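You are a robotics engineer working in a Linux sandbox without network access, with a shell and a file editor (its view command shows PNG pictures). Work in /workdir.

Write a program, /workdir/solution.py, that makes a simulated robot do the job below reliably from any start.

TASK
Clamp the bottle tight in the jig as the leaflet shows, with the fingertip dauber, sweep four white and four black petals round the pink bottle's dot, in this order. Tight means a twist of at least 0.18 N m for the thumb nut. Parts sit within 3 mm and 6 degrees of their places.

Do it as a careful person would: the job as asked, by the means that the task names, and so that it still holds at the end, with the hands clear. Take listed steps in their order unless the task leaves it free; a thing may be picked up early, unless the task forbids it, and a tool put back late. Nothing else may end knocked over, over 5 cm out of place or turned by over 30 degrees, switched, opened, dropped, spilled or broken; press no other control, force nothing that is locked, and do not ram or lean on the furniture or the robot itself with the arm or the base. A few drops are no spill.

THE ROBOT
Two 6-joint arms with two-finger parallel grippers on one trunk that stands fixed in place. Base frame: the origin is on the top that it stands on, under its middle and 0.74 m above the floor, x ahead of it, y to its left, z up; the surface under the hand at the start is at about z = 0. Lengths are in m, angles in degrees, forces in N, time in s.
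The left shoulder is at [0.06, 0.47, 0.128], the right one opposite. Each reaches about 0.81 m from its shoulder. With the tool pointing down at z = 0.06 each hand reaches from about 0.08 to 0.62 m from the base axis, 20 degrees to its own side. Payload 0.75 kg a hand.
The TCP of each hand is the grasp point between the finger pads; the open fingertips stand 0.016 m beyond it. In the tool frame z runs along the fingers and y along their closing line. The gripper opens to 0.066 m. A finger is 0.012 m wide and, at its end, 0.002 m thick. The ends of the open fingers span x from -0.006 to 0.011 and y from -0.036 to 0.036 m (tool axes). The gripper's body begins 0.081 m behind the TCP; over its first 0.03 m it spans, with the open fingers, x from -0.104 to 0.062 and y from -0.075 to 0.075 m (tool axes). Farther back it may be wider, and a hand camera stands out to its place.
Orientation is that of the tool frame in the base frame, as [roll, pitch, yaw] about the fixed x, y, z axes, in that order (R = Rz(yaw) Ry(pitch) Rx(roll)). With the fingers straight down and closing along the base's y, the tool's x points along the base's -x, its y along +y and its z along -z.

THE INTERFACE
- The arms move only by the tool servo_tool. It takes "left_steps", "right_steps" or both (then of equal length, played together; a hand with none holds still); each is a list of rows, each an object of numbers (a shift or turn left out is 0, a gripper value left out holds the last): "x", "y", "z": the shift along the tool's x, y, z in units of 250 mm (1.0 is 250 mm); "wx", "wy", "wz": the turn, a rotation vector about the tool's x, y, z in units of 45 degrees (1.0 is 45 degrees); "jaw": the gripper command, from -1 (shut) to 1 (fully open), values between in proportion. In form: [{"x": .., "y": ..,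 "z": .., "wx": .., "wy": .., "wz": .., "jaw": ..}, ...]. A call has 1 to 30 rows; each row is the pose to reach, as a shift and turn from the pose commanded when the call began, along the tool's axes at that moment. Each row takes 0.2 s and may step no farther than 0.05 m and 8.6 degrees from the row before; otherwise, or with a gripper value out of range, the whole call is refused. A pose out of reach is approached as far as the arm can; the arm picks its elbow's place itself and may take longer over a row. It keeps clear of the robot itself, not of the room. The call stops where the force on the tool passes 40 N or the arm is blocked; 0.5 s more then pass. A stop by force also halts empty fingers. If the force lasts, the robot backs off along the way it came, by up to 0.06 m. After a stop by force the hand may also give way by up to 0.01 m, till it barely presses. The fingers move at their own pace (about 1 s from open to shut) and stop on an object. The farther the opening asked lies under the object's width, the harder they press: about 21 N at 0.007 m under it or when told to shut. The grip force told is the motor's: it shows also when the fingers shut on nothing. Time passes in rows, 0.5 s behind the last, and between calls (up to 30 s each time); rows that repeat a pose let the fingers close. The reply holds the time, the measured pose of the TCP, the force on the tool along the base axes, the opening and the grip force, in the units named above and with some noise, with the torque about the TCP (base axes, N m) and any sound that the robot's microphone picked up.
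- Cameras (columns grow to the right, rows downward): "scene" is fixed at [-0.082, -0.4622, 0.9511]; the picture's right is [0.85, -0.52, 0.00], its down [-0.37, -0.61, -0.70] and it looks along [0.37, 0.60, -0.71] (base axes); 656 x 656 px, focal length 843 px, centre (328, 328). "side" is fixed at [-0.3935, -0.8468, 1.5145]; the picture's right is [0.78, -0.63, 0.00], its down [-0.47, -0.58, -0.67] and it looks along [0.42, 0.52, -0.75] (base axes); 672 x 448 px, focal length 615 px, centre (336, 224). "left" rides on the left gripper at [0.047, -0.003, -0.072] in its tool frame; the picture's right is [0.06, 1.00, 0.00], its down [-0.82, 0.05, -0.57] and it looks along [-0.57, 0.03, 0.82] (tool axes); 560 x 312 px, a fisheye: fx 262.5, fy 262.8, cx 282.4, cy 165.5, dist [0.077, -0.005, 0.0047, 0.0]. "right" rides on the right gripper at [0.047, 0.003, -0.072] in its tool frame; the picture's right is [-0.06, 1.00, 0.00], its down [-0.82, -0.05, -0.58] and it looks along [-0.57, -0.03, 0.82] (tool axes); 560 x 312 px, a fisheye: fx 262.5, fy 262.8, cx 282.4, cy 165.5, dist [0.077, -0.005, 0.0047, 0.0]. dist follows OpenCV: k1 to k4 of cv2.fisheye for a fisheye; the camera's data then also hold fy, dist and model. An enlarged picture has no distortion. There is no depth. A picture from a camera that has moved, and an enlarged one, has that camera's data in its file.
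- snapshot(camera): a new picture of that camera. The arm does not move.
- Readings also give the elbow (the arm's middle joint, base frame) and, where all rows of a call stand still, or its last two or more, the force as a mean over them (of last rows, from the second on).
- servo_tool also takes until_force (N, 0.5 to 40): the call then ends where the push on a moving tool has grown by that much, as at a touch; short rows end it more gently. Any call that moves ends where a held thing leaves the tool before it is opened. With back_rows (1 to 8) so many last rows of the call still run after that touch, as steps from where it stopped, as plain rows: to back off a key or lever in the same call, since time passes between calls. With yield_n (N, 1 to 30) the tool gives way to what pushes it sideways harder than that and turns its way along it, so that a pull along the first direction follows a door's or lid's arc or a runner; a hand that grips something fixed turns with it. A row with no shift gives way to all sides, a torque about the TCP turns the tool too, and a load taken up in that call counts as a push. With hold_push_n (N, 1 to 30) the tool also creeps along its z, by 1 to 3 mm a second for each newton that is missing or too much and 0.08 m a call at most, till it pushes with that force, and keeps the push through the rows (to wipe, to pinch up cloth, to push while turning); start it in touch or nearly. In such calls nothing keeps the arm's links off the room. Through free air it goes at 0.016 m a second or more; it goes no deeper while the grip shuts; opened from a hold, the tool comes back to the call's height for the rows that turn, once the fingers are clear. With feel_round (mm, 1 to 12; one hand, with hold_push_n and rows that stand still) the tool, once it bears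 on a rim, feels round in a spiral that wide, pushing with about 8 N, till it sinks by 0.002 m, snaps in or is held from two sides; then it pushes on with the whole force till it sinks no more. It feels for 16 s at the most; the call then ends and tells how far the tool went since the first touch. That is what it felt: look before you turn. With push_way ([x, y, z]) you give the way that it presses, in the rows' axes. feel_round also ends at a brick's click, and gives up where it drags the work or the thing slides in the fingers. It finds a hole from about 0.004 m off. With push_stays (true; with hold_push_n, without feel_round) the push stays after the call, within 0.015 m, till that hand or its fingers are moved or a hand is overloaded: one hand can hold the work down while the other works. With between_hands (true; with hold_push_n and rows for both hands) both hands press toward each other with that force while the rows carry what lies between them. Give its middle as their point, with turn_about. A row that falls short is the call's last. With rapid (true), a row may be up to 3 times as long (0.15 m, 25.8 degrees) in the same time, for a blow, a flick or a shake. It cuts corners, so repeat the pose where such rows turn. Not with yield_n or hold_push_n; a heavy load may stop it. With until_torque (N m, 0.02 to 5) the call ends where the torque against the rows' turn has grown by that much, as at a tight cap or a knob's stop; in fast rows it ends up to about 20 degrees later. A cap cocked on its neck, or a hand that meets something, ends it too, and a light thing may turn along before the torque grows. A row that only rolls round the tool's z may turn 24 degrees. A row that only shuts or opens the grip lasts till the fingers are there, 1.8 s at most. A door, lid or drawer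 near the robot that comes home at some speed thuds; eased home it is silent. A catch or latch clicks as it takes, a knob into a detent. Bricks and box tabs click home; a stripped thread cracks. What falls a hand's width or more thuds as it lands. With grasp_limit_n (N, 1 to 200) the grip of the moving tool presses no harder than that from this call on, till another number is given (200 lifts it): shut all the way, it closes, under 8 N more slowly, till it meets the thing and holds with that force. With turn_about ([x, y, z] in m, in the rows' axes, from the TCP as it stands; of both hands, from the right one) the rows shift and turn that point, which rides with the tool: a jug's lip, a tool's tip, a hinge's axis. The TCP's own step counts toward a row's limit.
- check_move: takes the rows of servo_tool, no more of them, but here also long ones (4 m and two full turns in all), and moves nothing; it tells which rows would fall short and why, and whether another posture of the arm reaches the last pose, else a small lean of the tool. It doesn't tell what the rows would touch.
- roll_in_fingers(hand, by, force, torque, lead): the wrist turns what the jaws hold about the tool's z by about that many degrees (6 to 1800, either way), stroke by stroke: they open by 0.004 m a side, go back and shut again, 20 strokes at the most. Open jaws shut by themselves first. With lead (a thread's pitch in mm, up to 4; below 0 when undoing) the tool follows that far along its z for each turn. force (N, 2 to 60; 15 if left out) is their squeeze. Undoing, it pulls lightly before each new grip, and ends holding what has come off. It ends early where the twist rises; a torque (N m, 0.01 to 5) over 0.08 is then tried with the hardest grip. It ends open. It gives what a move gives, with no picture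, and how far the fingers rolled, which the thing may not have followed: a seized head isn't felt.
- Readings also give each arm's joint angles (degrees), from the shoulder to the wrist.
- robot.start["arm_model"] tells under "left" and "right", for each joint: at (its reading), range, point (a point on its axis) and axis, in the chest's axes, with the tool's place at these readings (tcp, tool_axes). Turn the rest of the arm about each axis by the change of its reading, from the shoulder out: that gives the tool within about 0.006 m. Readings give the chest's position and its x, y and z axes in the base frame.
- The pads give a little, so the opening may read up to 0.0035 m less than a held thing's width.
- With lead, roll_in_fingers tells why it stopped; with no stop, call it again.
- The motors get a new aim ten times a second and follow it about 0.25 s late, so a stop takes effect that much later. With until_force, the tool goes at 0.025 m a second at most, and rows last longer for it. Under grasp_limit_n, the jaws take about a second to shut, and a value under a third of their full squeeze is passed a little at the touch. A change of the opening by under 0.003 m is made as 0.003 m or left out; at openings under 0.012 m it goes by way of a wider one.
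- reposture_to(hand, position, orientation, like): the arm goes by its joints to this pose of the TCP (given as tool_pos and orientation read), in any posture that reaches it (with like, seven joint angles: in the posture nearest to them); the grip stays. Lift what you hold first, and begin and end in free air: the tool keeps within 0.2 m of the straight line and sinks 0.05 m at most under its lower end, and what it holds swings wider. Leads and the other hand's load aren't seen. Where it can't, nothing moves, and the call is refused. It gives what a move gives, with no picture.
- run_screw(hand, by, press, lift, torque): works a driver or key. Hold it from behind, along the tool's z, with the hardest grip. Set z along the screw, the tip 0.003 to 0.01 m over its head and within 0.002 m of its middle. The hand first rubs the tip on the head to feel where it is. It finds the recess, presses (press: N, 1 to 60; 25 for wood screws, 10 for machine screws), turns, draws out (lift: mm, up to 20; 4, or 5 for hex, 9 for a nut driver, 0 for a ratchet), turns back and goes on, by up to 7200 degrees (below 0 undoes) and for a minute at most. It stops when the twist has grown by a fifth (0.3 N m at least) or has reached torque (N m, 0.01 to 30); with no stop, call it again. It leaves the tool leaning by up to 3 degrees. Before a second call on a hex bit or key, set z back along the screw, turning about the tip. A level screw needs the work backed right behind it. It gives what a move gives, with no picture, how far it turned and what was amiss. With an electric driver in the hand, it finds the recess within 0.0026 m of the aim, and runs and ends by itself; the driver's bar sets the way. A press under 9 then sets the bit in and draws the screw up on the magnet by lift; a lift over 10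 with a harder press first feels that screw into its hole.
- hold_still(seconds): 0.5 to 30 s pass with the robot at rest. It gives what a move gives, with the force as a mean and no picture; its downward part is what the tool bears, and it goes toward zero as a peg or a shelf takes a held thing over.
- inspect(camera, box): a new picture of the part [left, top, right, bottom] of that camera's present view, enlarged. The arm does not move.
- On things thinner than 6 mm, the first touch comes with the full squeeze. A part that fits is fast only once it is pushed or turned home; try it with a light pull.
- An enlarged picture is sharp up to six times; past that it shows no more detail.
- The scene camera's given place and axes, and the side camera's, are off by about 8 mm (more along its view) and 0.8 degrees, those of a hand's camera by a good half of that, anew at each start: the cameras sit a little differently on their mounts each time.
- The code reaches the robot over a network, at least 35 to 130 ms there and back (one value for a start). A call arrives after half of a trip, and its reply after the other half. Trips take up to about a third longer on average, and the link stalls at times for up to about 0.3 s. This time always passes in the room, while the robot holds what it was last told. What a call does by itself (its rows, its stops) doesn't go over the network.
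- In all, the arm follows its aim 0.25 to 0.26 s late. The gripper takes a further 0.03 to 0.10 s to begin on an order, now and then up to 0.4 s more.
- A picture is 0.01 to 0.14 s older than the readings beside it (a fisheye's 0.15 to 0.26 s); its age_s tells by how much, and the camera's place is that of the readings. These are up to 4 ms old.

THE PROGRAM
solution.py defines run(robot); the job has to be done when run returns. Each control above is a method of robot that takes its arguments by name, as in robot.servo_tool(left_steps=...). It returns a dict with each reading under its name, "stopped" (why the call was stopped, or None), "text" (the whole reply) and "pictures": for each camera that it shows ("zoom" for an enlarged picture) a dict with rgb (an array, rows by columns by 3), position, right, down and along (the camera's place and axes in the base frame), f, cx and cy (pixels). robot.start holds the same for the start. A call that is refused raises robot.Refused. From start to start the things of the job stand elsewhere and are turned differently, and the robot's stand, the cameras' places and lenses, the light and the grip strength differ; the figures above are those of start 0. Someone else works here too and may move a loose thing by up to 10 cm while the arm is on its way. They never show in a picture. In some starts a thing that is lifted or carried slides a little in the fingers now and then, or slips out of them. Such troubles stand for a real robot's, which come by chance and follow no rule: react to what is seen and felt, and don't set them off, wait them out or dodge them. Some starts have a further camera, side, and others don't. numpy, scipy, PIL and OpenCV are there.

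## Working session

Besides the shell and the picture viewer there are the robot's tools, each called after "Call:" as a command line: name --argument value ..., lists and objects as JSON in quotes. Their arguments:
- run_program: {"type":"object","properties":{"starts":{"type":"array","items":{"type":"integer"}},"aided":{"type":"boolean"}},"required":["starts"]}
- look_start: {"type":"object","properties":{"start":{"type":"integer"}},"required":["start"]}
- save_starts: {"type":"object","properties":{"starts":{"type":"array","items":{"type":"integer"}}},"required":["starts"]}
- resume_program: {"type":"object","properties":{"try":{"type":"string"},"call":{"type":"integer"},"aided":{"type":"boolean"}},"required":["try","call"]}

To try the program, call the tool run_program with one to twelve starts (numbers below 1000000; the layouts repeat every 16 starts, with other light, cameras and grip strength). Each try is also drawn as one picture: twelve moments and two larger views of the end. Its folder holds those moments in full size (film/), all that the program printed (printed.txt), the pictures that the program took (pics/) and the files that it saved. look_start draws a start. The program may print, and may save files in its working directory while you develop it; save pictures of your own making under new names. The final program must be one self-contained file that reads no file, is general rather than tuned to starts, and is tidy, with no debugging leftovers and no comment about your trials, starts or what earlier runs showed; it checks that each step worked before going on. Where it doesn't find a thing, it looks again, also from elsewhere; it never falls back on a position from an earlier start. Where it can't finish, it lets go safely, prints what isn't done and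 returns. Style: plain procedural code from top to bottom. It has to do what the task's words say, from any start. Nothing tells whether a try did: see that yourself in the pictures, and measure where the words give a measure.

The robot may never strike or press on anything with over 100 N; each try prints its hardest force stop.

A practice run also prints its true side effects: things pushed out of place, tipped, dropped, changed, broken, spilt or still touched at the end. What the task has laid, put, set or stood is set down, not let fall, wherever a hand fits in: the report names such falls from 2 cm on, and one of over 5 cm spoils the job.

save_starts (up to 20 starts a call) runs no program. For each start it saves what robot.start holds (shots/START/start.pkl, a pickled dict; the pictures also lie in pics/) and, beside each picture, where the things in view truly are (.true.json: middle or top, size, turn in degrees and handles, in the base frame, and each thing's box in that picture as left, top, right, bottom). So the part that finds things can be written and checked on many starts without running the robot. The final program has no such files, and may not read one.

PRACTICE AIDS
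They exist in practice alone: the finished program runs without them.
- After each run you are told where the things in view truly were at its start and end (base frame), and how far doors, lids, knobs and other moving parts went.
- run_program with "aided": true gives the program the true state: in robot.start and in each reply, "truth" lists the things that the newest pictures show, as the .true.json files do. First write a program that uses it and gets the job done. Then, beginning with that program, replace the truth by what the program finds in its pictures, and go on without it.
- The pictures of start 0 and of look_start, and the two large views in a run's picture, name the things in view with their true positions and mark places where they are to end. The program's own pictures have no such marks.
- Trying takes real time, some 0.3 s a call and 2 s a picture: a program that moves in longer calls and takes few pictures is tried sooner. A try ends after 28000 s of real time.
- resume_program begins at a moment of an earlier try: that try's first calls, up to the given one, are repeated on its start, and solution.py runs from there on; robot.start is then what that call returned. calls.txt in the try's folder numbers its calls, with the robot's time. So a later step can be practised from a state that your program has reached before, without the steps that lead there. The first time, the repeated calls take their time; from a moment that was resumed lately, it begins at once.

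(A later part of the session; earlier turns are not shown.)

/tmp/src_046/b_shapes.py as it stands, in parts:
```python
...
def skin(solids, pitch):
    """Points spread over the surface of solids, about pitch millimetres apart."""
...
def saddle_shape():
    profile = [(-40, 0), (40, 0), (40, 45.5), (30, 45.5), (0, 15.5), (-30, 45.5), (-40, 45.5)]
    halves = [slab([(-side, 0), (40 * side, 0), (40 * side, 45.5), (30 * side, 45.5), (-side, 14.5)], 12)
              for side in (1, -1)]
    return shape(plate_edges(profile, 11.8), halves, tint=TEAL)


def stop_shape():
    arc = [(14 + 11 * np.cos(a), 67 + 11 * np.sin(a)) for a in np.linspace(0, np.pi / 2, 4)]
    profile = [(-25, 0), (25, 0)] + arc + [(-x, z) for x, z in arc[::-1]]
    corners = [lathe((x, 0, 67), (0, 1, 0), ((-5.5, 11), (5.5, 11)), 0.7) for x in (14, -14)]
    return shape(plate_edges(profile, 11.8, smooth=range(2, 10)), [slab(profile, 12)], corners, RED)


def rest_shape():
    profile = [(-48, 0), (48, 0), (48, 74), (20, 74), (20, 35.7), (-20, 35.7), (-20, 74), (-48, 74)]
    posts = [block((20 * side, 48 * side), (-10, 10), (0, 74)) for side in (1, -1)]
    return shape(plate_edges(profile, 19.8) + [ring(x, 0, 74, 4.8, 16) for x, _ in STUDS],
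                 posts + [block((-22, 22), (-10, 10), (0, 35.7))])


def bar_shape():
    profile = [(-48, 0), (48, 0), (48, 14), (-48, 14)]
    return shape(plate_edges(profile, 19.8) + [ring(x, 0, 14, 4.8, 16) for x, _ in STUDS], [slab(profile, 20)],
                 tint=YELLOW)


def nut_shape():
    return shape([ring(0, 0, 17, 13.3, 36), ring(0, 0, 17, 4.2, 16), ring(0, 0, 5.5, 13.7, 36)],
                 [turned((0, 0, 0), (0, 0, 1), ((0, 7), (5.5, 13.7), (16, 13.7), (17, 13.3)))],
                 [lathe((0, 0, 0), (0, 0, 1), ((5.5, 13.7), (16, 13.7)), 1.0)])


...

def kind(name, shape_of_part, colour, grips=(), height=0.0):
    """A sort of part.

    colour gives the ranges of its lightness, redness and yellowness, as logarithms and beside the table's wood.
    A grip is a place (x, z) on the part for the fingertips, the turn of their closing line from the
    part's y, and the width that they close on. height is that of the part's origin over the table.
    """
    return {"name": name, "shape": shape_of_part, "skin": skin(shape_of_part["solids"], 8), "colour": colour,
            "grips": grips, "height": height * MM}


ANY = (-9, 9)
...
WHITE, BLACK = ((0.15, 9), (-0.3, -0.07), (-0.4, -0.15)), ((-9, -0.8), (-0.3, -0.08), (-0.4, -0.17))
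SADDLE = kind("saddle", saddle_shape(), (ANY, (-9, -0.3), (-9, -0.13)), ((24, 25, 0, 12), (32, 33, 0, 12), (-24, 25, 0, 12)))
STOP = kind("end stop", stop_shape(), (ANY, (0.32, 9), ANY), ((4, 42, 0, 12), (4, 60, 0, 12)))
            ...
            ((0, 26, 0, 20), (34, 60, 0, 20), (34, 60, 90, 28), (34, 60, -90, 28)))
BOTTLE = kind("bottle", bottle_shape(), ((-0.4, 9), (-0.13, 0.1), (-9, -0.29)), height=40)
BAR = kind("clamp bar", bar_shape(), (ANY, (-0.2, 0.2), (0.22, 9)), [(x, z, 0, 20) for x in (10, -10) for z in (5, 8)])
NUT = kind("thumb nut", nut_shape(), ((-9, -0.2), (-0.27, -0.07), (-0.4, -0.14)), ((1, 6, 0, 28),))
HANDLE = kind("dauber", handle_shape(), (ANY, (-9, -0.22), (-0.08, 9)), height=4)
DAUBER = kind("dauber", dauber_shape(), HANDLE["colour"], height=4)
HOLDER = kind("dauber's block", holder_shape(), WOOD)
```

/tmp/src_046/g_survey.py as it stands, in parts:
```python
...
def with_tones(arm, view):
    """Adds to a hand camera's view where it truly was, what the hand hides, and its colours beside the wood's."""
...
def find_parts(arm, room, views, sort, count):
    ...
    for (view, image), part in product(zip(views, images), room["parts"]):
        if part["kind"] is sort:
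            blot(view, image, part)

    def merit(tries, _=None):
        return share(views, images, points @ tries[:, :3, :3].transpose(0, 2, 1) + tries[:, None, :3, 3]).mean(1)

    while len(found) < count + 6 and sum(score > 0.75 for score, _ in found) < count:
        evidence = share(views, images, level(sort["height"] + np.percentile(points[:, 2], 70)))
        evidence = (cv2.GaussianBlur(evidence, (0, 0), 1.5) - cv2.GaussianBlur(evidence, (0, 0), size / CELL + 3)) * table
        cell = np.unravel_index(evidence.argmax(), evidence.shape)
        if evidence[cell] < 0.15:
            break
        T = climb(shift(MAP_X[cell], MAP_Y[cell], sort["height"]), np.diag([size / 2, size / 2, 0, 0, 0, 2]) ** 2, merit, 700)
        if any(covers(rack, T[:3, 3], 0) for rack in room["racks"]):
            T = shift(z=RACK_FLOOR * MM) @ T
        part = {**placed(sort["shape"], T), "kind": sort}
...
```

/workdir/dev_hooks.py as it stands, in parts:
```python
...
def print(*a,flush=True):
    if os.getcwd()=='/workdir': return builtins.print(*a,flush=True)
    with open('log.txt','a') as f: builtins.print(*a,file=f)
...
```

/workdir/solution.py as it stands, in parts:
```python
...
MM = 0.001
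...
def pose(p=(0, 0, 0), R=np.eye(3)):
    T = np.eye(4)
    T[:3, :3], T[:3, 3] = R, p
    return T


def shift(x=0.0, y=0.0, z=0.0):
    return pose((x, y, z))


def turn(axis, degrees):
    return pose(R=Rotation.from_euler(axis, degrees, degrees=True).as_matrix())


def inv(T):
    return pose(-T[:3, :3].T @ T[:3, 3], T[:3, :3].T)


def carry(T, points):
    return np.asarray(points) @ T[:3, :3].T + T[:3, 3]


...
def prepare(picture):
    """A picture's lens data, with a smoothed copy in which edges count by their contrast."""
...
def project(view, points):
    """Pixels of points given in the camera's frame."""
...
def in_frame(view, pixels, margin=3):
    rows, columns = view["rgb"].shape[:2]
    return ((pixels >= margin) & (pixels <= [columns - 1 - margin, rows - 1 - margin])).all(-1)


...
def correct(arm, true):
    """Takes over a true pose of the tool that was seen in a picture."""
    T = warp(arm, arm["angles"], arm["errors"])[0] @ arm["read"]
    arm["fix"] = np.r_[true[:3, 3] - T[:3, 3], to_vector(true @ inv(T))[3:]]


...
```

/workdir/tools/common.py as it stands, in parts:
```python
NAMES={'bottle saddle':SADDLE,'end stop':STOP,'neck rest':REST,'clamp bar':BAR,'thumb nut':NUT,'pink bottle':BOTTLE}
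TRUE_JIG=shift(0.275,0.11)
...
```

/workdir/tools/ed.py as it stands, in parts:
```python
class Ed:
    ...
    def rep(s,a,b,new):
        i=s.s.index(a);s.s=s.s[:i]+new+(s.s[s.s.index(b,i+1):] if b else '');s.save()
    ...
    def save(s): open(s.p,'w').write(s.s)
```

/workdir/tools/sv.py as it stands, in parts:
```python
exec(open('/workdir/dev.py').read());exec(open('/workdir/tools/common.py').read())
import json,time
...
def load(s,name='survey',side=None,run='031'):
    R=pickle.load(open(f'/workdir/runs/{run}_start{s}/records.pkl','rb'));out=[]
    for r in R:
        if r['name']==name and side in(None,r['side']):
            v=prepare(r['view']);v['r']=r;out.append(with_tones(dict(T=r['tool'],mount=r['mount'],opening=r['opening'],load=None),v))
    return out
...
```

Call:
run_program --starts '[0,1,2,3,4,5,6,9]' --aided true

```text
start 0: the program ran to its end; ended at 586 s after 342 calls; force stops 0; side effects: none; picture: runs/047_start0/film.png
truly, at the start (base frame, m): bottle saddle middle [0.499, 0.213, 0.023], turned 6.0 degrees; end stop middle [0.43, 0.485, 0.043], turned -90.0 degrees; bottle saddle middle [0.304, 0.399, 0.023], turned 152.0 degrees; end stop middle [0.43, 0.385, 0.043], turned -90.0 degrees; neck rest middle [0.177, 0.31, 0.037], turned -140.0 degrees; clamp bar middle [0.203, 0.471, 0.007], turned 158.0 degrees; pink bottle middle [0.43, 0.1, 0.04], turned 0.0 degrees; thumb nut middle [0.361, 0.246, 0.009], turned -58.0 degrees; thumb nut middle [0.463, 0.581, 0.009], turned -14.0 degrees; fingertip dauber middle [0.432, -0.125, 0.05], turned -90.0 degrees; drying rack middle [0.28, -0.285, 0.014], turned -90.0 degrees; resin palette middle [0.445, -0.273, 0.008], turned 82.0 degrees; drying rack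 leaflet middle [0.624, -0.335, 0.133], turned -90.0 degrees
truly, at the end (base frame, m): bottle saddle middle [0.511, 0.208, 0.006], turned 1.0 degrees; end stop middle [0.374, 0.446, 0.018], turned 0.0 degrees; bottle saddle middle [0.286, 0.398, 0.023], turned 161.0 degrees; end stop middle [0.43, 0.386, 0.043], turned -89.0 degrees; neck rest middle [0.181, 0.305, 0.037], turned -147.0 degrees; clamp bar middle [0.197, 0.471, 0.007], turned 156.0 degrees; pink bottle middle [0.508, 0.121, 0.036], turned -178.0 degrees; thumb nut middle [0.351, 0.252, 0.011], turned -70.0 degrees; thumb nut middle [0.467, 0.579, 0.009], turned -4.0 degrees; fingertip dauber middle [0.451, -0.222, 0.015], turned 128.0 degrees; drying rack middle [0.28, -0.285, 0.014], turned -90.0 degrees; resin palette middle [0.445, -0.273, 0.008], turned 82.0 degrees; drying rack leaflet middle [0.624, -0.335, 0.133], turned -90.0 degrees

start 1: the program ran to its end; ended at 557 s after 324 calls; force stops 0; side effects: none; picture: runs/047_start1/film.png
truly, at the start (base frame, m): bottle saddle middle [0.369, 0.304, 0.023], turned 68.0 degrees; end stop middle [0.43, 0.485, 0.043], turned -90.0 degrees; bottle saddle middle [0.31, 0.461, 0.023], turned -38.0 degrees; end stop middle [0.43, 0.385, 0.043], turned -90.0 degrees; neck rest middle [0.462, 0.56, 0.037], turned -70.0 degrees; clamp bar middle [0.126, 0.354, 0.007], turned 116.0 degrees; pink bottle middle [0.43, 0.1, 0.04], turned 0.0 degrees; thumb nut middle [0.347, 0.161, 0.009], turned 160.0 degrees; thumb nut middle [0.326, 0.555, 0.009], turned -57.0 degrees; fingertip dauber middle [0.432, -0.125, 0.05], turned -90.0 degrees; drying rack middle [0.28, -0.285, 0.014], turned -90.0 degrees; resin palette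 middle [0.461, -0.279, 0.008], turned 85.0 degrees; drying rack leaflet middle [0.624, -0.335, 0.133], turned -90.0 degrees
truly, at the end (base frame, m): bottle saddle middle [0.354, 0.314, 0.023], turned 68.0 degrees; end stop middle [0.537, 0.541, 0.006], turned 88.0 degrees; bottle saddle middle [0.281, 0.468, 0.006], turned -34.0 degrees; end stop middle [0.461, 0.436, 0.02], turned 110.0 degrees; neck rest middle [0.441, 0.564, 0.037], turned -63.0 degrees; clamp bar middle [0.124, 0.36, 0.007], turned 104.0 degrees; pink bottle middle [0.494, 0.11, 0.036], turned 174.0 degrees; thumb nut middle [0.347, 0.238, 0.013], turned -14.0 degrees; thumb nut middle [0.36, 0.519, 0.009], turned 120.0 degrees; fingertip dauber middle [0.428, -0.127, 0.05], turned -77.0 degrees; drying rack middle [0.28, -0.285, 0.014], turned -90.0 degrees; resin palette middle [0.461, -0.279, 0.008], turned 85.0 degrees; drying rack leaflet middle [0.624, -0.335, 0.133], turned -90.0 degrees

start 2: the program ran to its end; ended at 542 s after 338 calls; force stops 0; side effects: none; picture: runs/047_start2/film.png
truly, at the start (base frame, m): bottle saddle middle [0.284, 0.468, 0.023], turned 129.0 degrees; end stop middle [0.43, 0.485, 0.043], turned -90.0 degrees; bottle saddle middle [0.357, 0.154, 0.023], turned 157.0 degrees; end stop middle [0.43, 0.385, 0.043], turned -90.0 degrees; neck rest middle [0.202, 0.376, 0.037], turned 78.0 degrees; clamp bar middle [0.388, 0.556, 0.007], turned -24.0 degrees; pink bottle middle [0.43, 0.1, 0.04], turned 0.0 degrees; thumb nut middle [0.339, 0.364, 0.009], turned 77.0 degrees; thumb nut middle [0.318, 0.53, 0.009], turned -18.0 degrees; fingertip dauber middle [0.432, -0.125, 0.05], turned -90.0 degrees; drying rack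 middle [0.28, -0.285, 0.014], turned -90.0 degrees; resin palette middle [0.442, -0.254, 0.008], turned 99.0 degrees; drying rack leaflet middle [0.624, -0.335, 0.133], turned -90.0 degrees
truly, at the end (base frame, m): bottle saddle middle [0.277, 0.467, 0.023], turned 136.0 degrees; end stop middle [0.43, 0.485, 0.043], turned -90.0 degrees; bottle saddle middle [0.355, 0.152, 0.006], turned 177.0 degrees; end stop middle [0.493, 0.42, 0.017], turned 0.0 degrees; neck rest middle [0.192, 0.377, 0.037], turned 79.0 degrees; clamp bar middle [0.377, 0.551, 0.007], turned -27.0 degrees; pink bottle middle [0.49, 0.114, 0.036], turned -180.0 degrees; thumb nut middle [0.331, 0.372, 0.009], turned 97.0 degrees; thumb nut middle [0.278, 0.531, 0.013], turned -92.0 degrees; fingertip dauber middle [0.429, -0.128, 0.05], turned -92.0 degrees; drying rack middle [0.28, -0.285, 0.014], turned -90.0 degrees; resin palette middle [0.442, -0.254, 0.008], turned 99.0 degrees; drying rack leaflet middle [0.624, -0.335, 0.133], turned -90.0 degrees

start 3: the program ran to its end; ended at 532 s after 334 calls; force stops 0; side effects: none; picture: runs/047_start3/film.png
truly, at the start (base frame, m): bottle saddle middle [0.354, 0.31, 0.023], turned -164.0 degrees; end stop middle [0.43, 0.485, 0.043], turned -90.0 degrees; bottle saddle middle [0.395, 0.562, 0.023], turned 116.0 degrees; end stop middle [0.43, 0.385, 0.043], turned -90.0 degrees; neck rest middle [0.314, 0.436, 0.037], turned -29.0 degrees; clamp bar middle [0.291, 0.521, 0.007], turned 86.0 degrees; pink bottle middle [0.43, 0.1, 0.04], turned 0.0 degrees; thumb nut middle [0.157, 0.269, 0.009], turned -81.0 degrees; thumb nut middle [0.168, 0.352, 0.009], turned 146.0 degrees; fingertip dauber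 middle [0.432, -0.125, 0.05], turned -90.0 degrees; drying rack middle [0.28, -0.285, 0.014], turned -90.0 degrees; resin palette middle [0.42, -0.23, 0.008], turned 93.0 degrees; drying rack leaflet middle [0.624, -0.335, 0.133], turned -90.0 degrees
truly, at the end (base frame, m):

start 4: the program ran to its end; ended at 547 s after 337 calls; force stops 0; side effects: none; picture: runs/047_start4/film.png
truly, at the start (base frame, m): bottle saddle middle [0.3, 0.547, 0.023], turned 85.0 degrees; end stop middle [0.43, 0.485, 0.043], turned -90.0 degrees; bottle saddle middle [0.339, 0.398, 0.023], turned -89.0 degrees; end stop middle [0.43, 0.385, 0.043], turned -90.0 degrees; neck rest middle [0.199, 0.275, 0.037], turned -33.0 degrees; clamp bar middle [0.213, 0.516, 0.007], turned 153.0 degrees; pink bottle middle [0.43, 0.1, 0.04], turned 0.0 degrees; thumb nut middle [0.337, 0.442, 0.009], turned -75.0 degrees; thumb nut middle [0.153, 0.356, 0.009], turned -85.0 degrees; fingertip dauber middle [0.432, -0.125, 0.05], turned -90.0 degrees; drying rack middle [0.28, -0.285, 0.014], turned -90.0 degrees; resin palette middle [0.426, -0.295, 0.008], turned 81.0 degrees; drying rack leaflet middle [0.624, -0.335, 0.133], turned -90.0 degrees
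truly, at the end (base frame, m):

start 5: the program ran to its end; ended at 567 s after 331 calls; force stops 0; side effects: none; picture: runs/047_start5/film.png
truly, at the start (base frame, m): bottle saddle middle [0.105, 0.258, 0.023], turned 15.0 degrees; end stop middle [0.43, 0.485, 0.043], turned -90.0 degrees; bottle saddle middle [0.44, 0.57, 0.023], turned -126.0 degrees; end stop middle [0.43, 0.385, 0.043], turned -90.0 degrees; neck rest middle [0.283, 0.346, 0.037], turned 71.0 degrees; clamp bar middle [0.232, 0.46, 0.007], turned -83.0 degrees; pink bottle middle [0.43, 0.1, 0.04], turned 0.0 degrees; thumb nut middle [0.358, 0.274, 0.009], turned -19.0 degrees; thumb nut middle [0.234, 0.58, 0.009], turned -96.0 degrees; fingertip dauber middle [0.432, -0.125, 0.05], turned -90.0 degrees; drying rack middle [0.28, -0.285, 0.014], turned -90.0 degrees; drying rack leaflet middle [0.624, -0.335, 0.133], turned -90.0 degrees; resin palette middle [0.442, -0.235, 0.008], turned 77.0 degrees
truly, at the end (base frame, m): bottle saddle middle [0.1, 0.267, 0.023], turned 16.0 degrees; end stop middle [0.43, 0.484, 0.043], turned -90.0 degrees; bottle saddle middle [0.434, 0.566, 0.023], turned -126.0 degrees; end stop middle [0.434, 0.385, 0.047], turned -92.0 degrees; neck rest middle [0.264, 0.354, 0.037], turned 56.0 degrees; clamp bar middle [0.224, 0.477, 0.007], turned -101.0 degrees; pink bottle middle [0.428, 0.1, 0.04], turned 0.0 degrees; thumb nut middle [0.409, 0.276, 0.009], turned -21.0 degrees; thumb nut middle [0.234, 0.58, 0.009], turned -96.0 degrees; fingertip dauber middle [0.429, -0.128, 0.05], turned -118.0 degrees; drying rack middle [0.28, -0.285, 0.014], turned -90.0 degrees; drying rack leaflet middle [0.624, -0.335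, 0.133], turned -90.0 degrees; resin palette middle [0.442, -0.235, 0.008], turned 77.0 degrees

start 6: the program ran to its end; ended at 548 s after 325 calls; force stops 0; side effects: none; picture: runs/047_start6/film.png
truly, at the start (base frame, m): bottle saddle middle [0.435, 0.574, 0.023], turned -80.0 degrees; end stop middle [0.43, 0.485, 0.043], turned -90.0 degrees; bottle saddle middle [0.305, 0.396, 0.023], turned 165.0 degrees; end stop middle [0.43, 0.385, 0.043], turned -90.0 degrees; neck rest middle [0.223, 0.45, 0.037], turned -35.0 degrees; clamp bar middle [0.325, 0.564, 0.007], turned -82.0 degrees; pink bottle middle [0.43, 0.1, 0.04], turned 0.0 degrees; thumb nut middle [0.295, 0.502, 0.009], turned 156.0 degrees; thumb nut middle [0.109, 0.269, 0.009], turned 45.0 degrees; fingertip dauber middle [0.432, -0.125, 0.05], turned -90.0 degrees; drying rack middle [0.28, -0.285, 0.014], turned -90.0 degrees; jig leaflet middle [0.626, 0.13, 0.133], turned -88.0 degrees; drying rack leaflet middle [0.624, -0.335, 0.133], turned -90.0 degrees; resin palette middle [0.456, -0.229, 0.008], turned 98.0 degrees
truly, at the end (base frame, m): bottle saddle middle [0.411, 0.604, 0.006], turned -88.0 degrees; end stop middle [0.433, 0.532, 0.016], turned 90.0 degrees; bottle saddle middle [0.272, 0.402, 0.006], turned 164.0 degrees; end stop middle [0.488, 0.386, 0.038], turned -88.0 degrees; neck rest middle [0.216, 0.476, 0.037], turned -46.0 degrees; clamp bar middle [0.322, 0.565, 0.007], turned -81.0 degrees; pink bottle middle [0.423, 0.102, 0.041], turned 9.0 degrees; thumb nut middle [0.285, 0.5, 0.009], turned 157.0 degrees; thumb nut middle [0.097, 0.277, 0.011], turned 68.0 degrees; fingertip dauber middle [0.428, -0.123, 0.05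], turned -90.0 degrees; drying rack middle [0.28, -0.285, 0.014], turned -90.0 degrees; jig leaflet middle [0.626, 0.13, 0.133], turned -88.0 degrees; drying rack leaflet middle [0.624, -0.335, 0.133], turned -90.0 degrees; resin palette middle [0.456, -0.229, 0.008], turned 98.0 degrees

start 9: the program ran to its end; ended at 523 s after 312 calls; force stops 0; side effects: none; picture: runs/047_start9/film.png
truly, at the start (base frame, m): bottle saddle middle [0.424, 0.276, 0.023], turned 97.0 degrees; end stop middle [0.43, 0.485, 0.043], turned -90.0 degrees; bottle saddle middle [0.43, 0.335, 0.027], turned -90.0 degrees; end stop middle [0.43, 0.385, 0.043], turned -90.0 degrees; neck rest middle [0.331, 0.392, 0.037], turned 45.0 degrees; clamp bar middle [0.242, 0.548, 0.007], turned 87.0 degrees; pink bottle middle [0.43, 0.1, 0.04], turned 0.0 degrees; thumb nut middle [0.142, 0.25, 0.009], turned 7.0 degrees; thumb nut middle [0.314, 0.491, 0.009], turned 43.0 degrees; fingertip dauber middle [0.432, -0.125, 0.05], turned -90.0 degrees; drying rack middle [0.28, -0.285, 0.014], turned -90.0 degrees; resin palette middle [0.437, -0.267, 0.008], turned 56.0 degrees; drying rack leaflet middle [0.624, -0.335, 0.133], turned -90.0 degrees; jig leaflet middle [0.607, 0.113, 0.133], turned -90.0 degrees
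truly, at the end (base frame, m): bottle saddle middle [0.394, 0.288, 0.006], turned 71.0 degrees; end stop middle [0.428, 0.448, 0.02], turned 175.0 degrees; bottle saddle middle [0.431, 0.319, 0.02], turned 89.0 degrees; end stop middle [0.429, 0.385, 0.043], turned -89.0 degrees; neck rest middle [0.308, 0.405, 0.037], turned 38.0 degrees; clamp bar middle [0.331, 0.585, 0.007], turned 88.0 degrees; pink bottle middle [0.431, 0.101, 0.04], turned 0.0 degrees; thumb nut middle [0.094, 0.267, 0.009], turned 150.0 degrees; thumb nut middle [0.274, 0.47, 0.009], turned -65.0 degrees; fingertip dauber middle [0.433, -0.126, 0.05], turned -99.0 degrees; drying rack middle [0.28, -0.285, 0.014], turned -90.0 degrees; resin palette middle [0.437, -0.267, 0.008], turned 56.0 degrees; drying rack leaflet middle [0.624, -0.335, 0.133], turned -90.0 degrees; jig leaflet middle [0.607, 0.113, 0.133], turned -90.0 degrees
```

```bash
cd /workdir; for d in runs/047_start*; do echo "## $d"; grep -h "Trouble\|Stopped" $d/log.txt; python3 - $d <<'E'
import sys,pickle,os
d=sys.argv[1]
f=d+'/truth_end.pkl' if os.path.exists(d+'/truth_end.pkl') else d+'/truth_left.pkl'
if os.path.exists(f):
  T=pickle.load(open(f,'rb'))
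  print('; '.join('%s t%s z%s'%(t['name'].split()[-1],t['tilt'],[int(z*1000) for z in t['foot_top_z']]) for t in T if 'leaf' not in t['name'] and 'rack' not in t['name'] and 'pal' not in t['name']))
E
done; grep DROP runs/047_start0/log.txt
python3 - <<'E'
import glob,cv2,numpy as np,pickle
ims=[]
for d in sorted(glob.glob('/workdir/runs/047_start*')):
    R=[r for r in pickle.load(open(d+'/records.pkl','rb')) if r['name']=='survey' and r['side']=='left']
    ims+=[R[k]['view']['rgb'] for k in (12,14) if k<len(R)]
while len(ims)%4: ims.append(ims[0]*0)
cv2.imwrite('/tmp/m.png',cv2.resize(np.vstack([np.hstack(ims[i:i+4]) for i in range(0,len(ims),4)])[...,::-1],None,fx=.85,fy=.85))
E
```

```text
## runs/047_start0
saddle t90 z[0, 12]; stop t106 z[0, 37]; saddle t0 z[0, 46]; stop t0 z[4, 82]; rest t0 z[0, 74]; bar t0 z[0, 14]; bottle t90 z[-9, 82]; nut t47 z[-8, 30]; nut t0 z[0, 17]; dauber t90 z[4, 26]
## runs/047_start1
saddle t0 z[0, 46]; stop t90 z[0, 12]; saddle t90 z[0, 12]; stop t90 z[14, 26]; rest t0 z[0, 74]; bar t0 z[0, 14]; bottle t89 z[-11, 84]; nut t90 z[-5, 31]; nut t180 z[0, 17]; dauber t6 z[3, 97]
## runs/047_start2
saddle t0 z[0, 46]; stop t0 z[4, 82]; saddle t90 z[0, 12]; stop t104 z[0, 34]; rest t0 z[0, 74]; bar t0 z[0, 14]; bottle t89 z[-14, 87]; nut t0 z[0, 17]; nut t90 z[-5, 31]; dauber t8 z[3, 97]
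## runs/047_start3

## runs/047_start4
Trouble: the hand does not get to the clamp bar

## runs/047_start5
Trouble: the thumb nut is not where it was
saddle t0 z[0, 46]; stop t0 z[4, 82]; saddle t0 z[0, 46]; stop t13 z[4, 91]; rest t0 z[0, 74]; bar t0 z[0, 14]; bottle t89 z[-4, 85]; nut t0 z[0, 17]; nut t0 z[0, 17]; dauber t7 z[3, 97]
## runs/047_start6
saddle t90 z[0, 12]; stop t100 z[0, 31]; saddle t90 z[0, 12]; stop t112 z[0, 75]; rest t0 z[0, 74]; bar t0 z[0, 14]; bottle t91 z[-1, 83]; nut t0 z[0, 17]; nut t47 z[-8, 30]; dauber t6 z[3, 97]
## runs/047_start9
Trouble: the clamp bar is not where it was
saddle t90 z[0, 12]; stop t90 z[14, 26]; saddle t90 z[14, 26]; stop t0 z[4, 82]; rest t0 z[0, 74]; bar t0 z[0, 14]; bottle t90 z[-10, 90]; nut t180 z[0, 17]; nut t0 z[0, 17]; dauber t8 z[3, 97]
DROP saddle from 0.022525406674272455 + 2
DROP saddle from 0.025780393394598797 + 3
DROP end stop from 0.026678132952109024 + 3
DROP end stop from 0.032467106205901555 + 0
DROP neck rest from 0.02501209830161187 + 1
DROP clamp bar from 0.025866939307910456 + 3
DROP thumb nut from 0.037369807384957994 + 1
DROP thumb nut from 0.029715766360369135 + 1
DROP bottle from 0.045760143446201836 + 3
DROP dauber from 0.03814626755533627 + 3
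```

View /tmp/m.png

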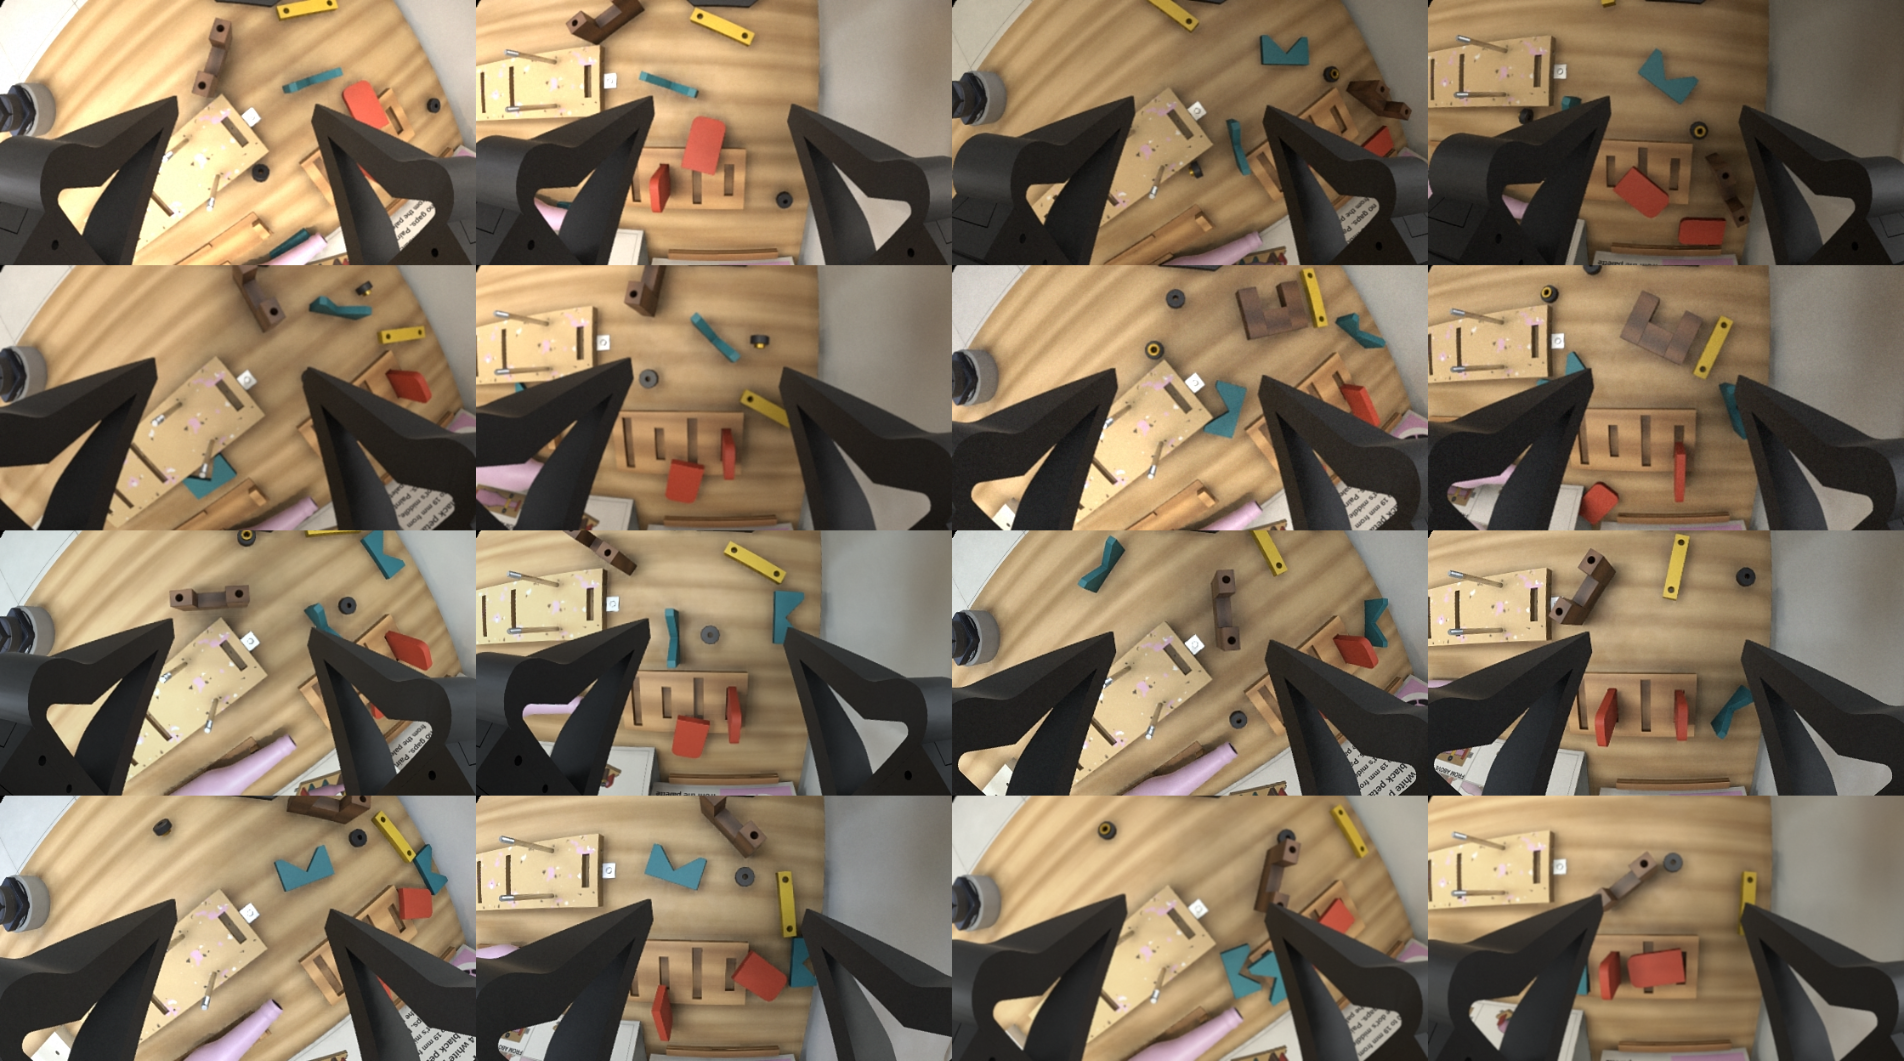

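```bash
cd /workdir; for s in 3 4; do grep -v "^   \[k\|^jig" runs/047_start$s/log.txt | tail -22 | cut -c1-150; cat runs/047_start$s/printed.txt | tail -5; ls runs/047_start$s/*.pkl | tr '\n' ' '; done; python3 - <<'E'
import pickle
for s in (3,4):
    for l in ('left','end'):
        T=pickle.load(open('/workdir/runs/047_start%d/truth_%s.pkl'%(s,l),'rb'));print(s,l,[(t['name'],t['centre'],t['tilt']) for t in T])
E
```

```text
      located 0.86 of 66
      located 0.88 of 67
load match 0.86 of 66 [-0.12 -0.   -0.18 -0.03 -0.85 -0.01]
DROP thumb nut from 0.02683844074224634 + 0
===== 15 take bottle attempt 0 call 227 t 375.2
way with 4 vias; gaps [-28.16 -12.41   2.7   17.2   20.    20.  ]
bottle match 1.00 of 208 [ 1.64  0.36  0.67  0.    0.11 -0.08]
bottle match 0.97 of 153 [-0.42 -0.    0.45  0.   -0.08  0.14]
closed 49.5
DROP bottle from 0.0399995674213673 + 0
===== 16 look_round attempt 0 call 242 t 403.6
    dauber [ 156.86 -235.11    4.     72.76] peak 0.55 colour 0.63 views 4
    paints [(0.141, array([ 413.1, -256. ]), array([ 405.1, -206. ]))]
dauber's block match 0.98 of 151 [-0.17  2.15 -0.18 -0.09 -0.3  -0.24]
dauber match 0.96 of 84 [-0.27 -0.16  0.59 -1.31 -1.79 -0.  ]
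dauber's block match 0.93 of 166 [-0.17 -0.03  0.27 -0.22  0.03 -0.22]
dauber match 0.92 of 83 [-0.3   0.15  0.14 -1.24 -3.59 -0.  ]
closed 14.8
load match 0.97 of 132 [-1.51 -0.34  0.94 -0.41  1.03  0.25]
DROP dauber from 0.04093474669558214 + 3
===== 17 look_round attempt 0 call 309 t 498.3
===== END call 334 t 531.4
runs/047_start3/records.pkl runs/047_start3/state_01.pkl runs/047_start3/state_02.pkl runs/047_start3/state_03.pkl runs/047_start3/state_04.pkl runs/047_start3/state_05.pkl runs/047_start3/state_06.pkl runs/047_start3/state_07.pkl runs/047_start3/state_08.pkl runs/047_start3/state_09.pkl runs/047_start3/state_10.pkl runs/047_start3/state_11.pkl runs/047_start3/state_12.pkl runs/047_start3/state_13.pkl runs/047_start3/state_14.pkl runs/047_start3/state_15.pkl runs/047_start3/state_16.pkl runs/047_start3/state_17.pkl runs/047_start3/truth_before.pkl runs/047_start3/truth_end.pkl runs/047_start3/truth_left.pkl       located 0.85 of 62
load match 0.86 of 76 [-0.89 -0.01  0.01  0.17 -0.06  0.03]
load match 0.96 of 78 [ 0.15 -0.03 -0.36 -0.22 -2.22 -0.03]
DROP thumb nut from 0.024790200478490135 + 3
===== 15 take bottle attempt 0 call 223 t 383.3
way with 4 vias; gaps [-25.1   -9.33   5.79  15.63  20.    20.  ]
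bottle match 1.00 of 205 [ 0.88  0.07  0.89  0.    0.06 -0.03]
bottle match 0.99 of 154 [-0.14 -0.18 -0.29  0.   -0.09  0.08]
closed 50.8
DROP bottle from 0.038566711946706266 + 1
===== 16 look_round attempt 0 call 238 t 411.7
    dauber [ 156.79 -234.47    4.     78.23] peak 0.56 colour 0.62 views 4
    paints [(0.118, array([ 408. , -330.9]), array([ 410. , -278.9]))]
dauber's block match 0.92 of 155 [ 0.49 -0.08  0.51 -0.21 -0.46  0.05]
dauber match 0.93 of 84 [-0.44 -0.03 -0.04 -1.06 -3.23  0.  ]
dauber's block match 0.90 of 168 [ 0.22 -0.05 -0.12 -0.09 -0.12  0.14]
dauber match 0.90 of 84 [-0.39  0.08 -1.02 -0.87 -2.9   0.  ]
closed 14.7
load match 0.98 of 126 [-3.78 -0.19  0.83  0.04 -6.48 -0.03]
DROP dauber from 0.044270677455058825 + 1
===== 17 look_round attempt 0 call 312 t 513.8
===== END call 337 t 547.0
runs/047_start4/records.pkl runs/047_start4/state_01.pkl runs/047_start4/state_02.pkl runs/047_start4/state_03.pkl runs/047_start4/state_04.pkl runs/047_start4/state_05.pkl runs/047_start4/state_06.pkl runs/047_start4/state_07.pkl runs/047_start4/state_08.pkl runs/047_start4/state_09.pkl runs/047_start4/state_10.pkl runs/047_start4/state_11.pkl runs/047_start4/state_12.pkl runs/047_start4/state_13.pkl runs/047_start4/state_14.pkl runs/047_start4/state_15.pkl runs/047_start4/state_16.pkl runs/047_start4/state_17.pkl runs/047_start4/truth_before.pkl runs/047_start4/truth_end.pkl runs/047_start4/truth_left.pkl 3 left []
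3 end []
4 left []
4 end []
```

View /workdir/runs/047_start3/film.png

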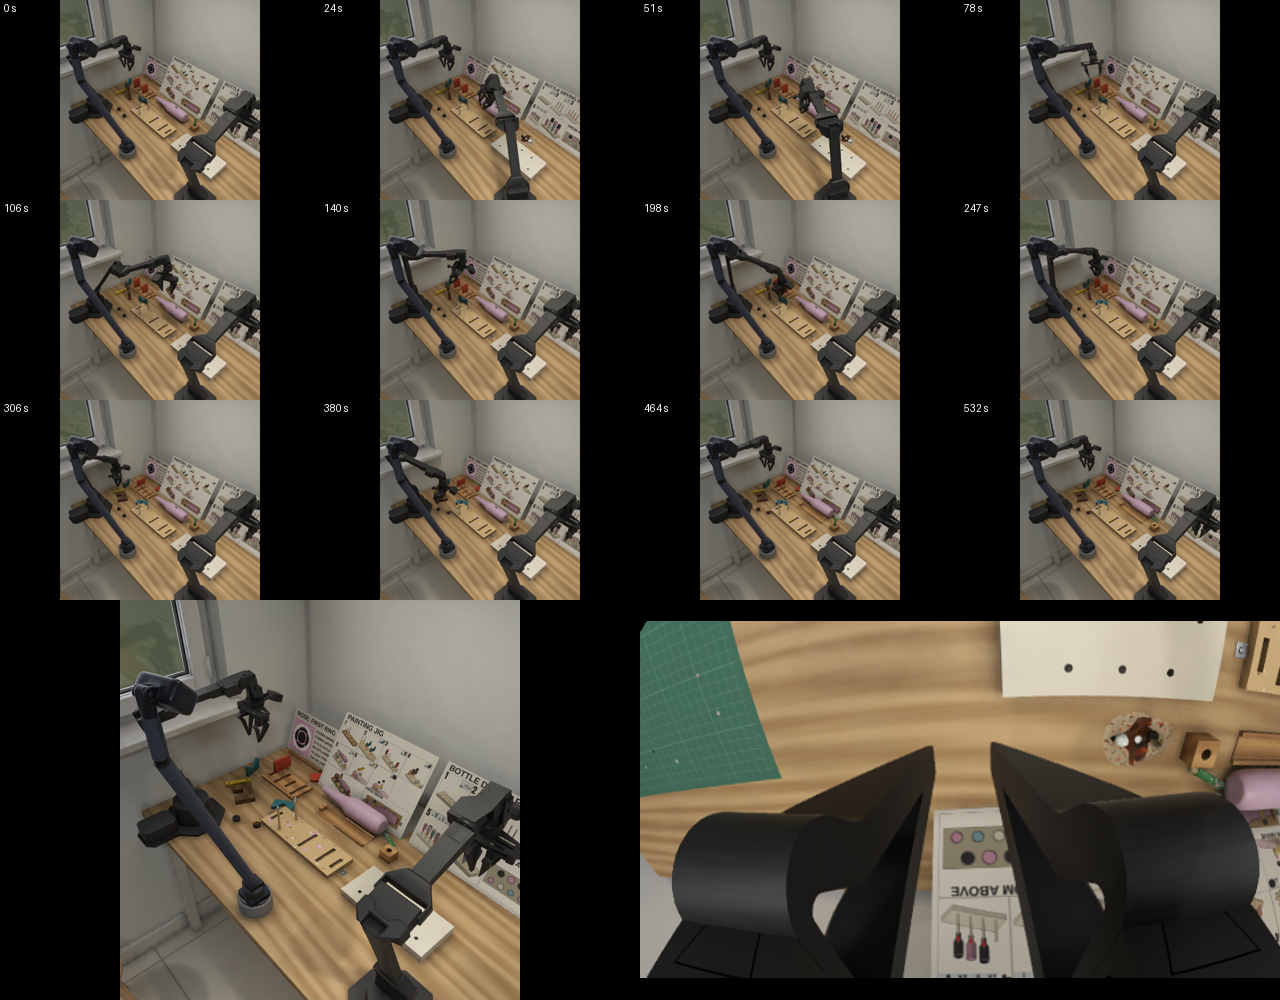

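```bash
cd /workdir; cat > /tmp/e.py <<'E'
import sys;sys.path.insert(0,'/workdir/tools')
from ed import Ed
b=Ed('b_shapes.py')
b.rep('def kind(name','ANY = ','''def kind(name, shape_of_part, colour, grips=(), height=0.0, falls=(), holds=()):
    """A sort of part.

    colour gives the ranges of its lightness, redness and yellowness, as logarithms and beside the table's wood.
    A grip is a place (x, z) on the part for the fingertips, the turn of their closing line from the
    part's y, and the width that they close on. height is that of the part's origin over the table.
    falls are the turns in which it may come to rest when it drops, the nearest to upright first, and holds are
    the grips for standing it up again: a place (x, z), the part's axis along the closing line, and the width.
    """
    points = skin(shape_of_part["solids"], 8)
    middle = pose(-(points.min(0) + points.max(0)) / 2)
    postures = [shift(z=-carry(fall @ middle, points)[:, 2].min()) @ fall @ middle for fall in falls]
    return {"name": name, "shape": shape_of_part, "skin": points, "colour": colour, "grips": grips, "holds": holds,
            "postures": [shift(z=height * MM)] + postures}


ON_END, FLAT = turn("y", -90), turn("x", 90)
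''')
b.rep('SADDLE = kind','BOTTLE = ','''SADDLE = kind("saddle", saddle_shape(), (ANY, (-9, -0.3), (-9, -0.13)), ((24, 25, 0, 12), (32, 33, 0, 12), (-24, 25, 0, 12)),
              falls=(ON_END, FLAT), holds=((35, 23, "z", 46), (24, 22, "y", 12)))
STOP = kind("end stop", stop_shape(), (ANY, (0.32, 9), ANY), ((4, 42, 0, 12), (4, 60, 0, 12)),
            falls=(ON_END, FLAT), holds=((0, 48, "x", 50), (0, 48, "y", 12)))
REST = kind("neck rest", rest_shape(), ((-9, -0.25), (-0.08, 0.22), (-0.24, 0.12)),
            ((0, 26, 0, 20), (34, 60, 0, 20), (34, 60, 90, 28), (34, 60, -90, 28)),
            falls=(ON_END, FLAT), holds=((34, 58, "x", 28), (34, 50, "y", 20)))
''')
b.rep('BAR = kind','HANDLE = ','''BAR = kind("clamp bar", bar_shape(), (ANY, (-0.2, 0.2), (0.22, 9)), [(x, z, 0, 20) for x in (10, -10) for z in (5, 8)],
           falls=(ON_END, FLAT), holds=((20, 7, "z", 14), (20, 7, "y", 20)))
NUT = kind("thumb nut", nut_shape(), ((-9, -0.2), (-0.27, -0.07), (-0.4, -0.14)), ((1, 6, 0, 28),),
           falls=[turn("y", -tilt) for tilt in (47, 90, 180)], holds=((0, 10.5, "y", 28),))
''')
g=Ed('g_survey.py')
g.s=g.s.replace('sort["height"]','sort["postures"][0][2, 3]');g.save()
E
python3 /tmp/e.py; ./build.sh tools/common.py
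cat > tools/falls.py <<'E'
import sys,pickle,glob;sys.path.insert(0,'/workdir')
import solution as S
from solution import *
def load(s,run='047',fans=(10,20)):
    d='/workdir/runs/%s_start%d/'%(run,s)
    st=pickle.load(open(d+'state_07.pkl','rb'));room,arm=st['room'],st['left']
    kinds={(k['name'],len(k['skin'])):k for k in(SADDLE,STOP,REST,BOTTLE,BAR,NUT,HOLDER,HANDLE,DAUBER)}
    R=[r for r in pickle.load(open(d+'records.pkl','rb')) if r['name']=='survey' and r['side']=='left'][fans[0]:fans[1]]
    views=[]
    for r in R:
        a=dict(arm,mount=r['mount'],opening=r['opening'],angles=r['angles'],read=r['read'],errors=r['errors'],load=None)
        correct(a,r['tool'])
        views.append(with_tones(a,prepare(r['view'])))
    try: T=pickle.load(open(d+'truth_left.pkl','rb'))
    except Exception: T=[]
    room['parts']=[]
    return arm,room,views,T
def against(room,part,T):
    F=TRUE_JIG@inv(room['jig']['pose']);P=F@part['pose'];sk=part['kind']['skin'];c=carry(P,(sk.min(0)+sk.max(0))/2)
    own=[t for t in T if NAMES.get(t['name']) is part['kind']]
    tilt=np.degrees(np.arccos(P[2,2].clip(-1,1)))
    if not own: return 'at %s tilt %.0f'%(c*1000,tilt)
    t=min(own,key=lambda t:np.linalg.norm(c-t['centre']))
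    return 'off %s tilt %.0f/%s'%(np.round((c-t['centre'])*1000),tilt,t['tilt'])
E
python3 - <<'E'
import sys;sys.path.insert(0,'/workdir/tools')
from falls import *
S.debug=lambda *a:None
import time
crops=[]
for s in (0,1,2,6,9,3,4):
    arm,room,views,T=load(s)
    for t in T:
        if 'nut' in t['name']:
            c=carry(room['jig']['pose']@inv(TRUE_JIG),t['centre']);n=0
            for v in views:
                px=project(v,carry(inv(v['camera']),c))
                if in_frame(v,px,22) and v['open'][int(px[1]),int(px[0])] and n<3:
                    x,y=px.astype(int);im=cv2.resize(v['rgb'][y-20:y+20,x-20:x+20],None,fx=4,fy=4,interpolation=cv2.INTER_CUBIC);cv2.putText(im,str(t['tilt']),(2,14),0,.5,(255,255,255));crops.append(im);n+=1
while len(crops)%9: crops.append(crops[0]*0)
cv2.imwrite('/tmp/m.png',np.vstack([np.hstack(crops[i:i+9]) for i in range(0,len(crops),9)])[...,::-1])
E
```

```text
(no output)
```

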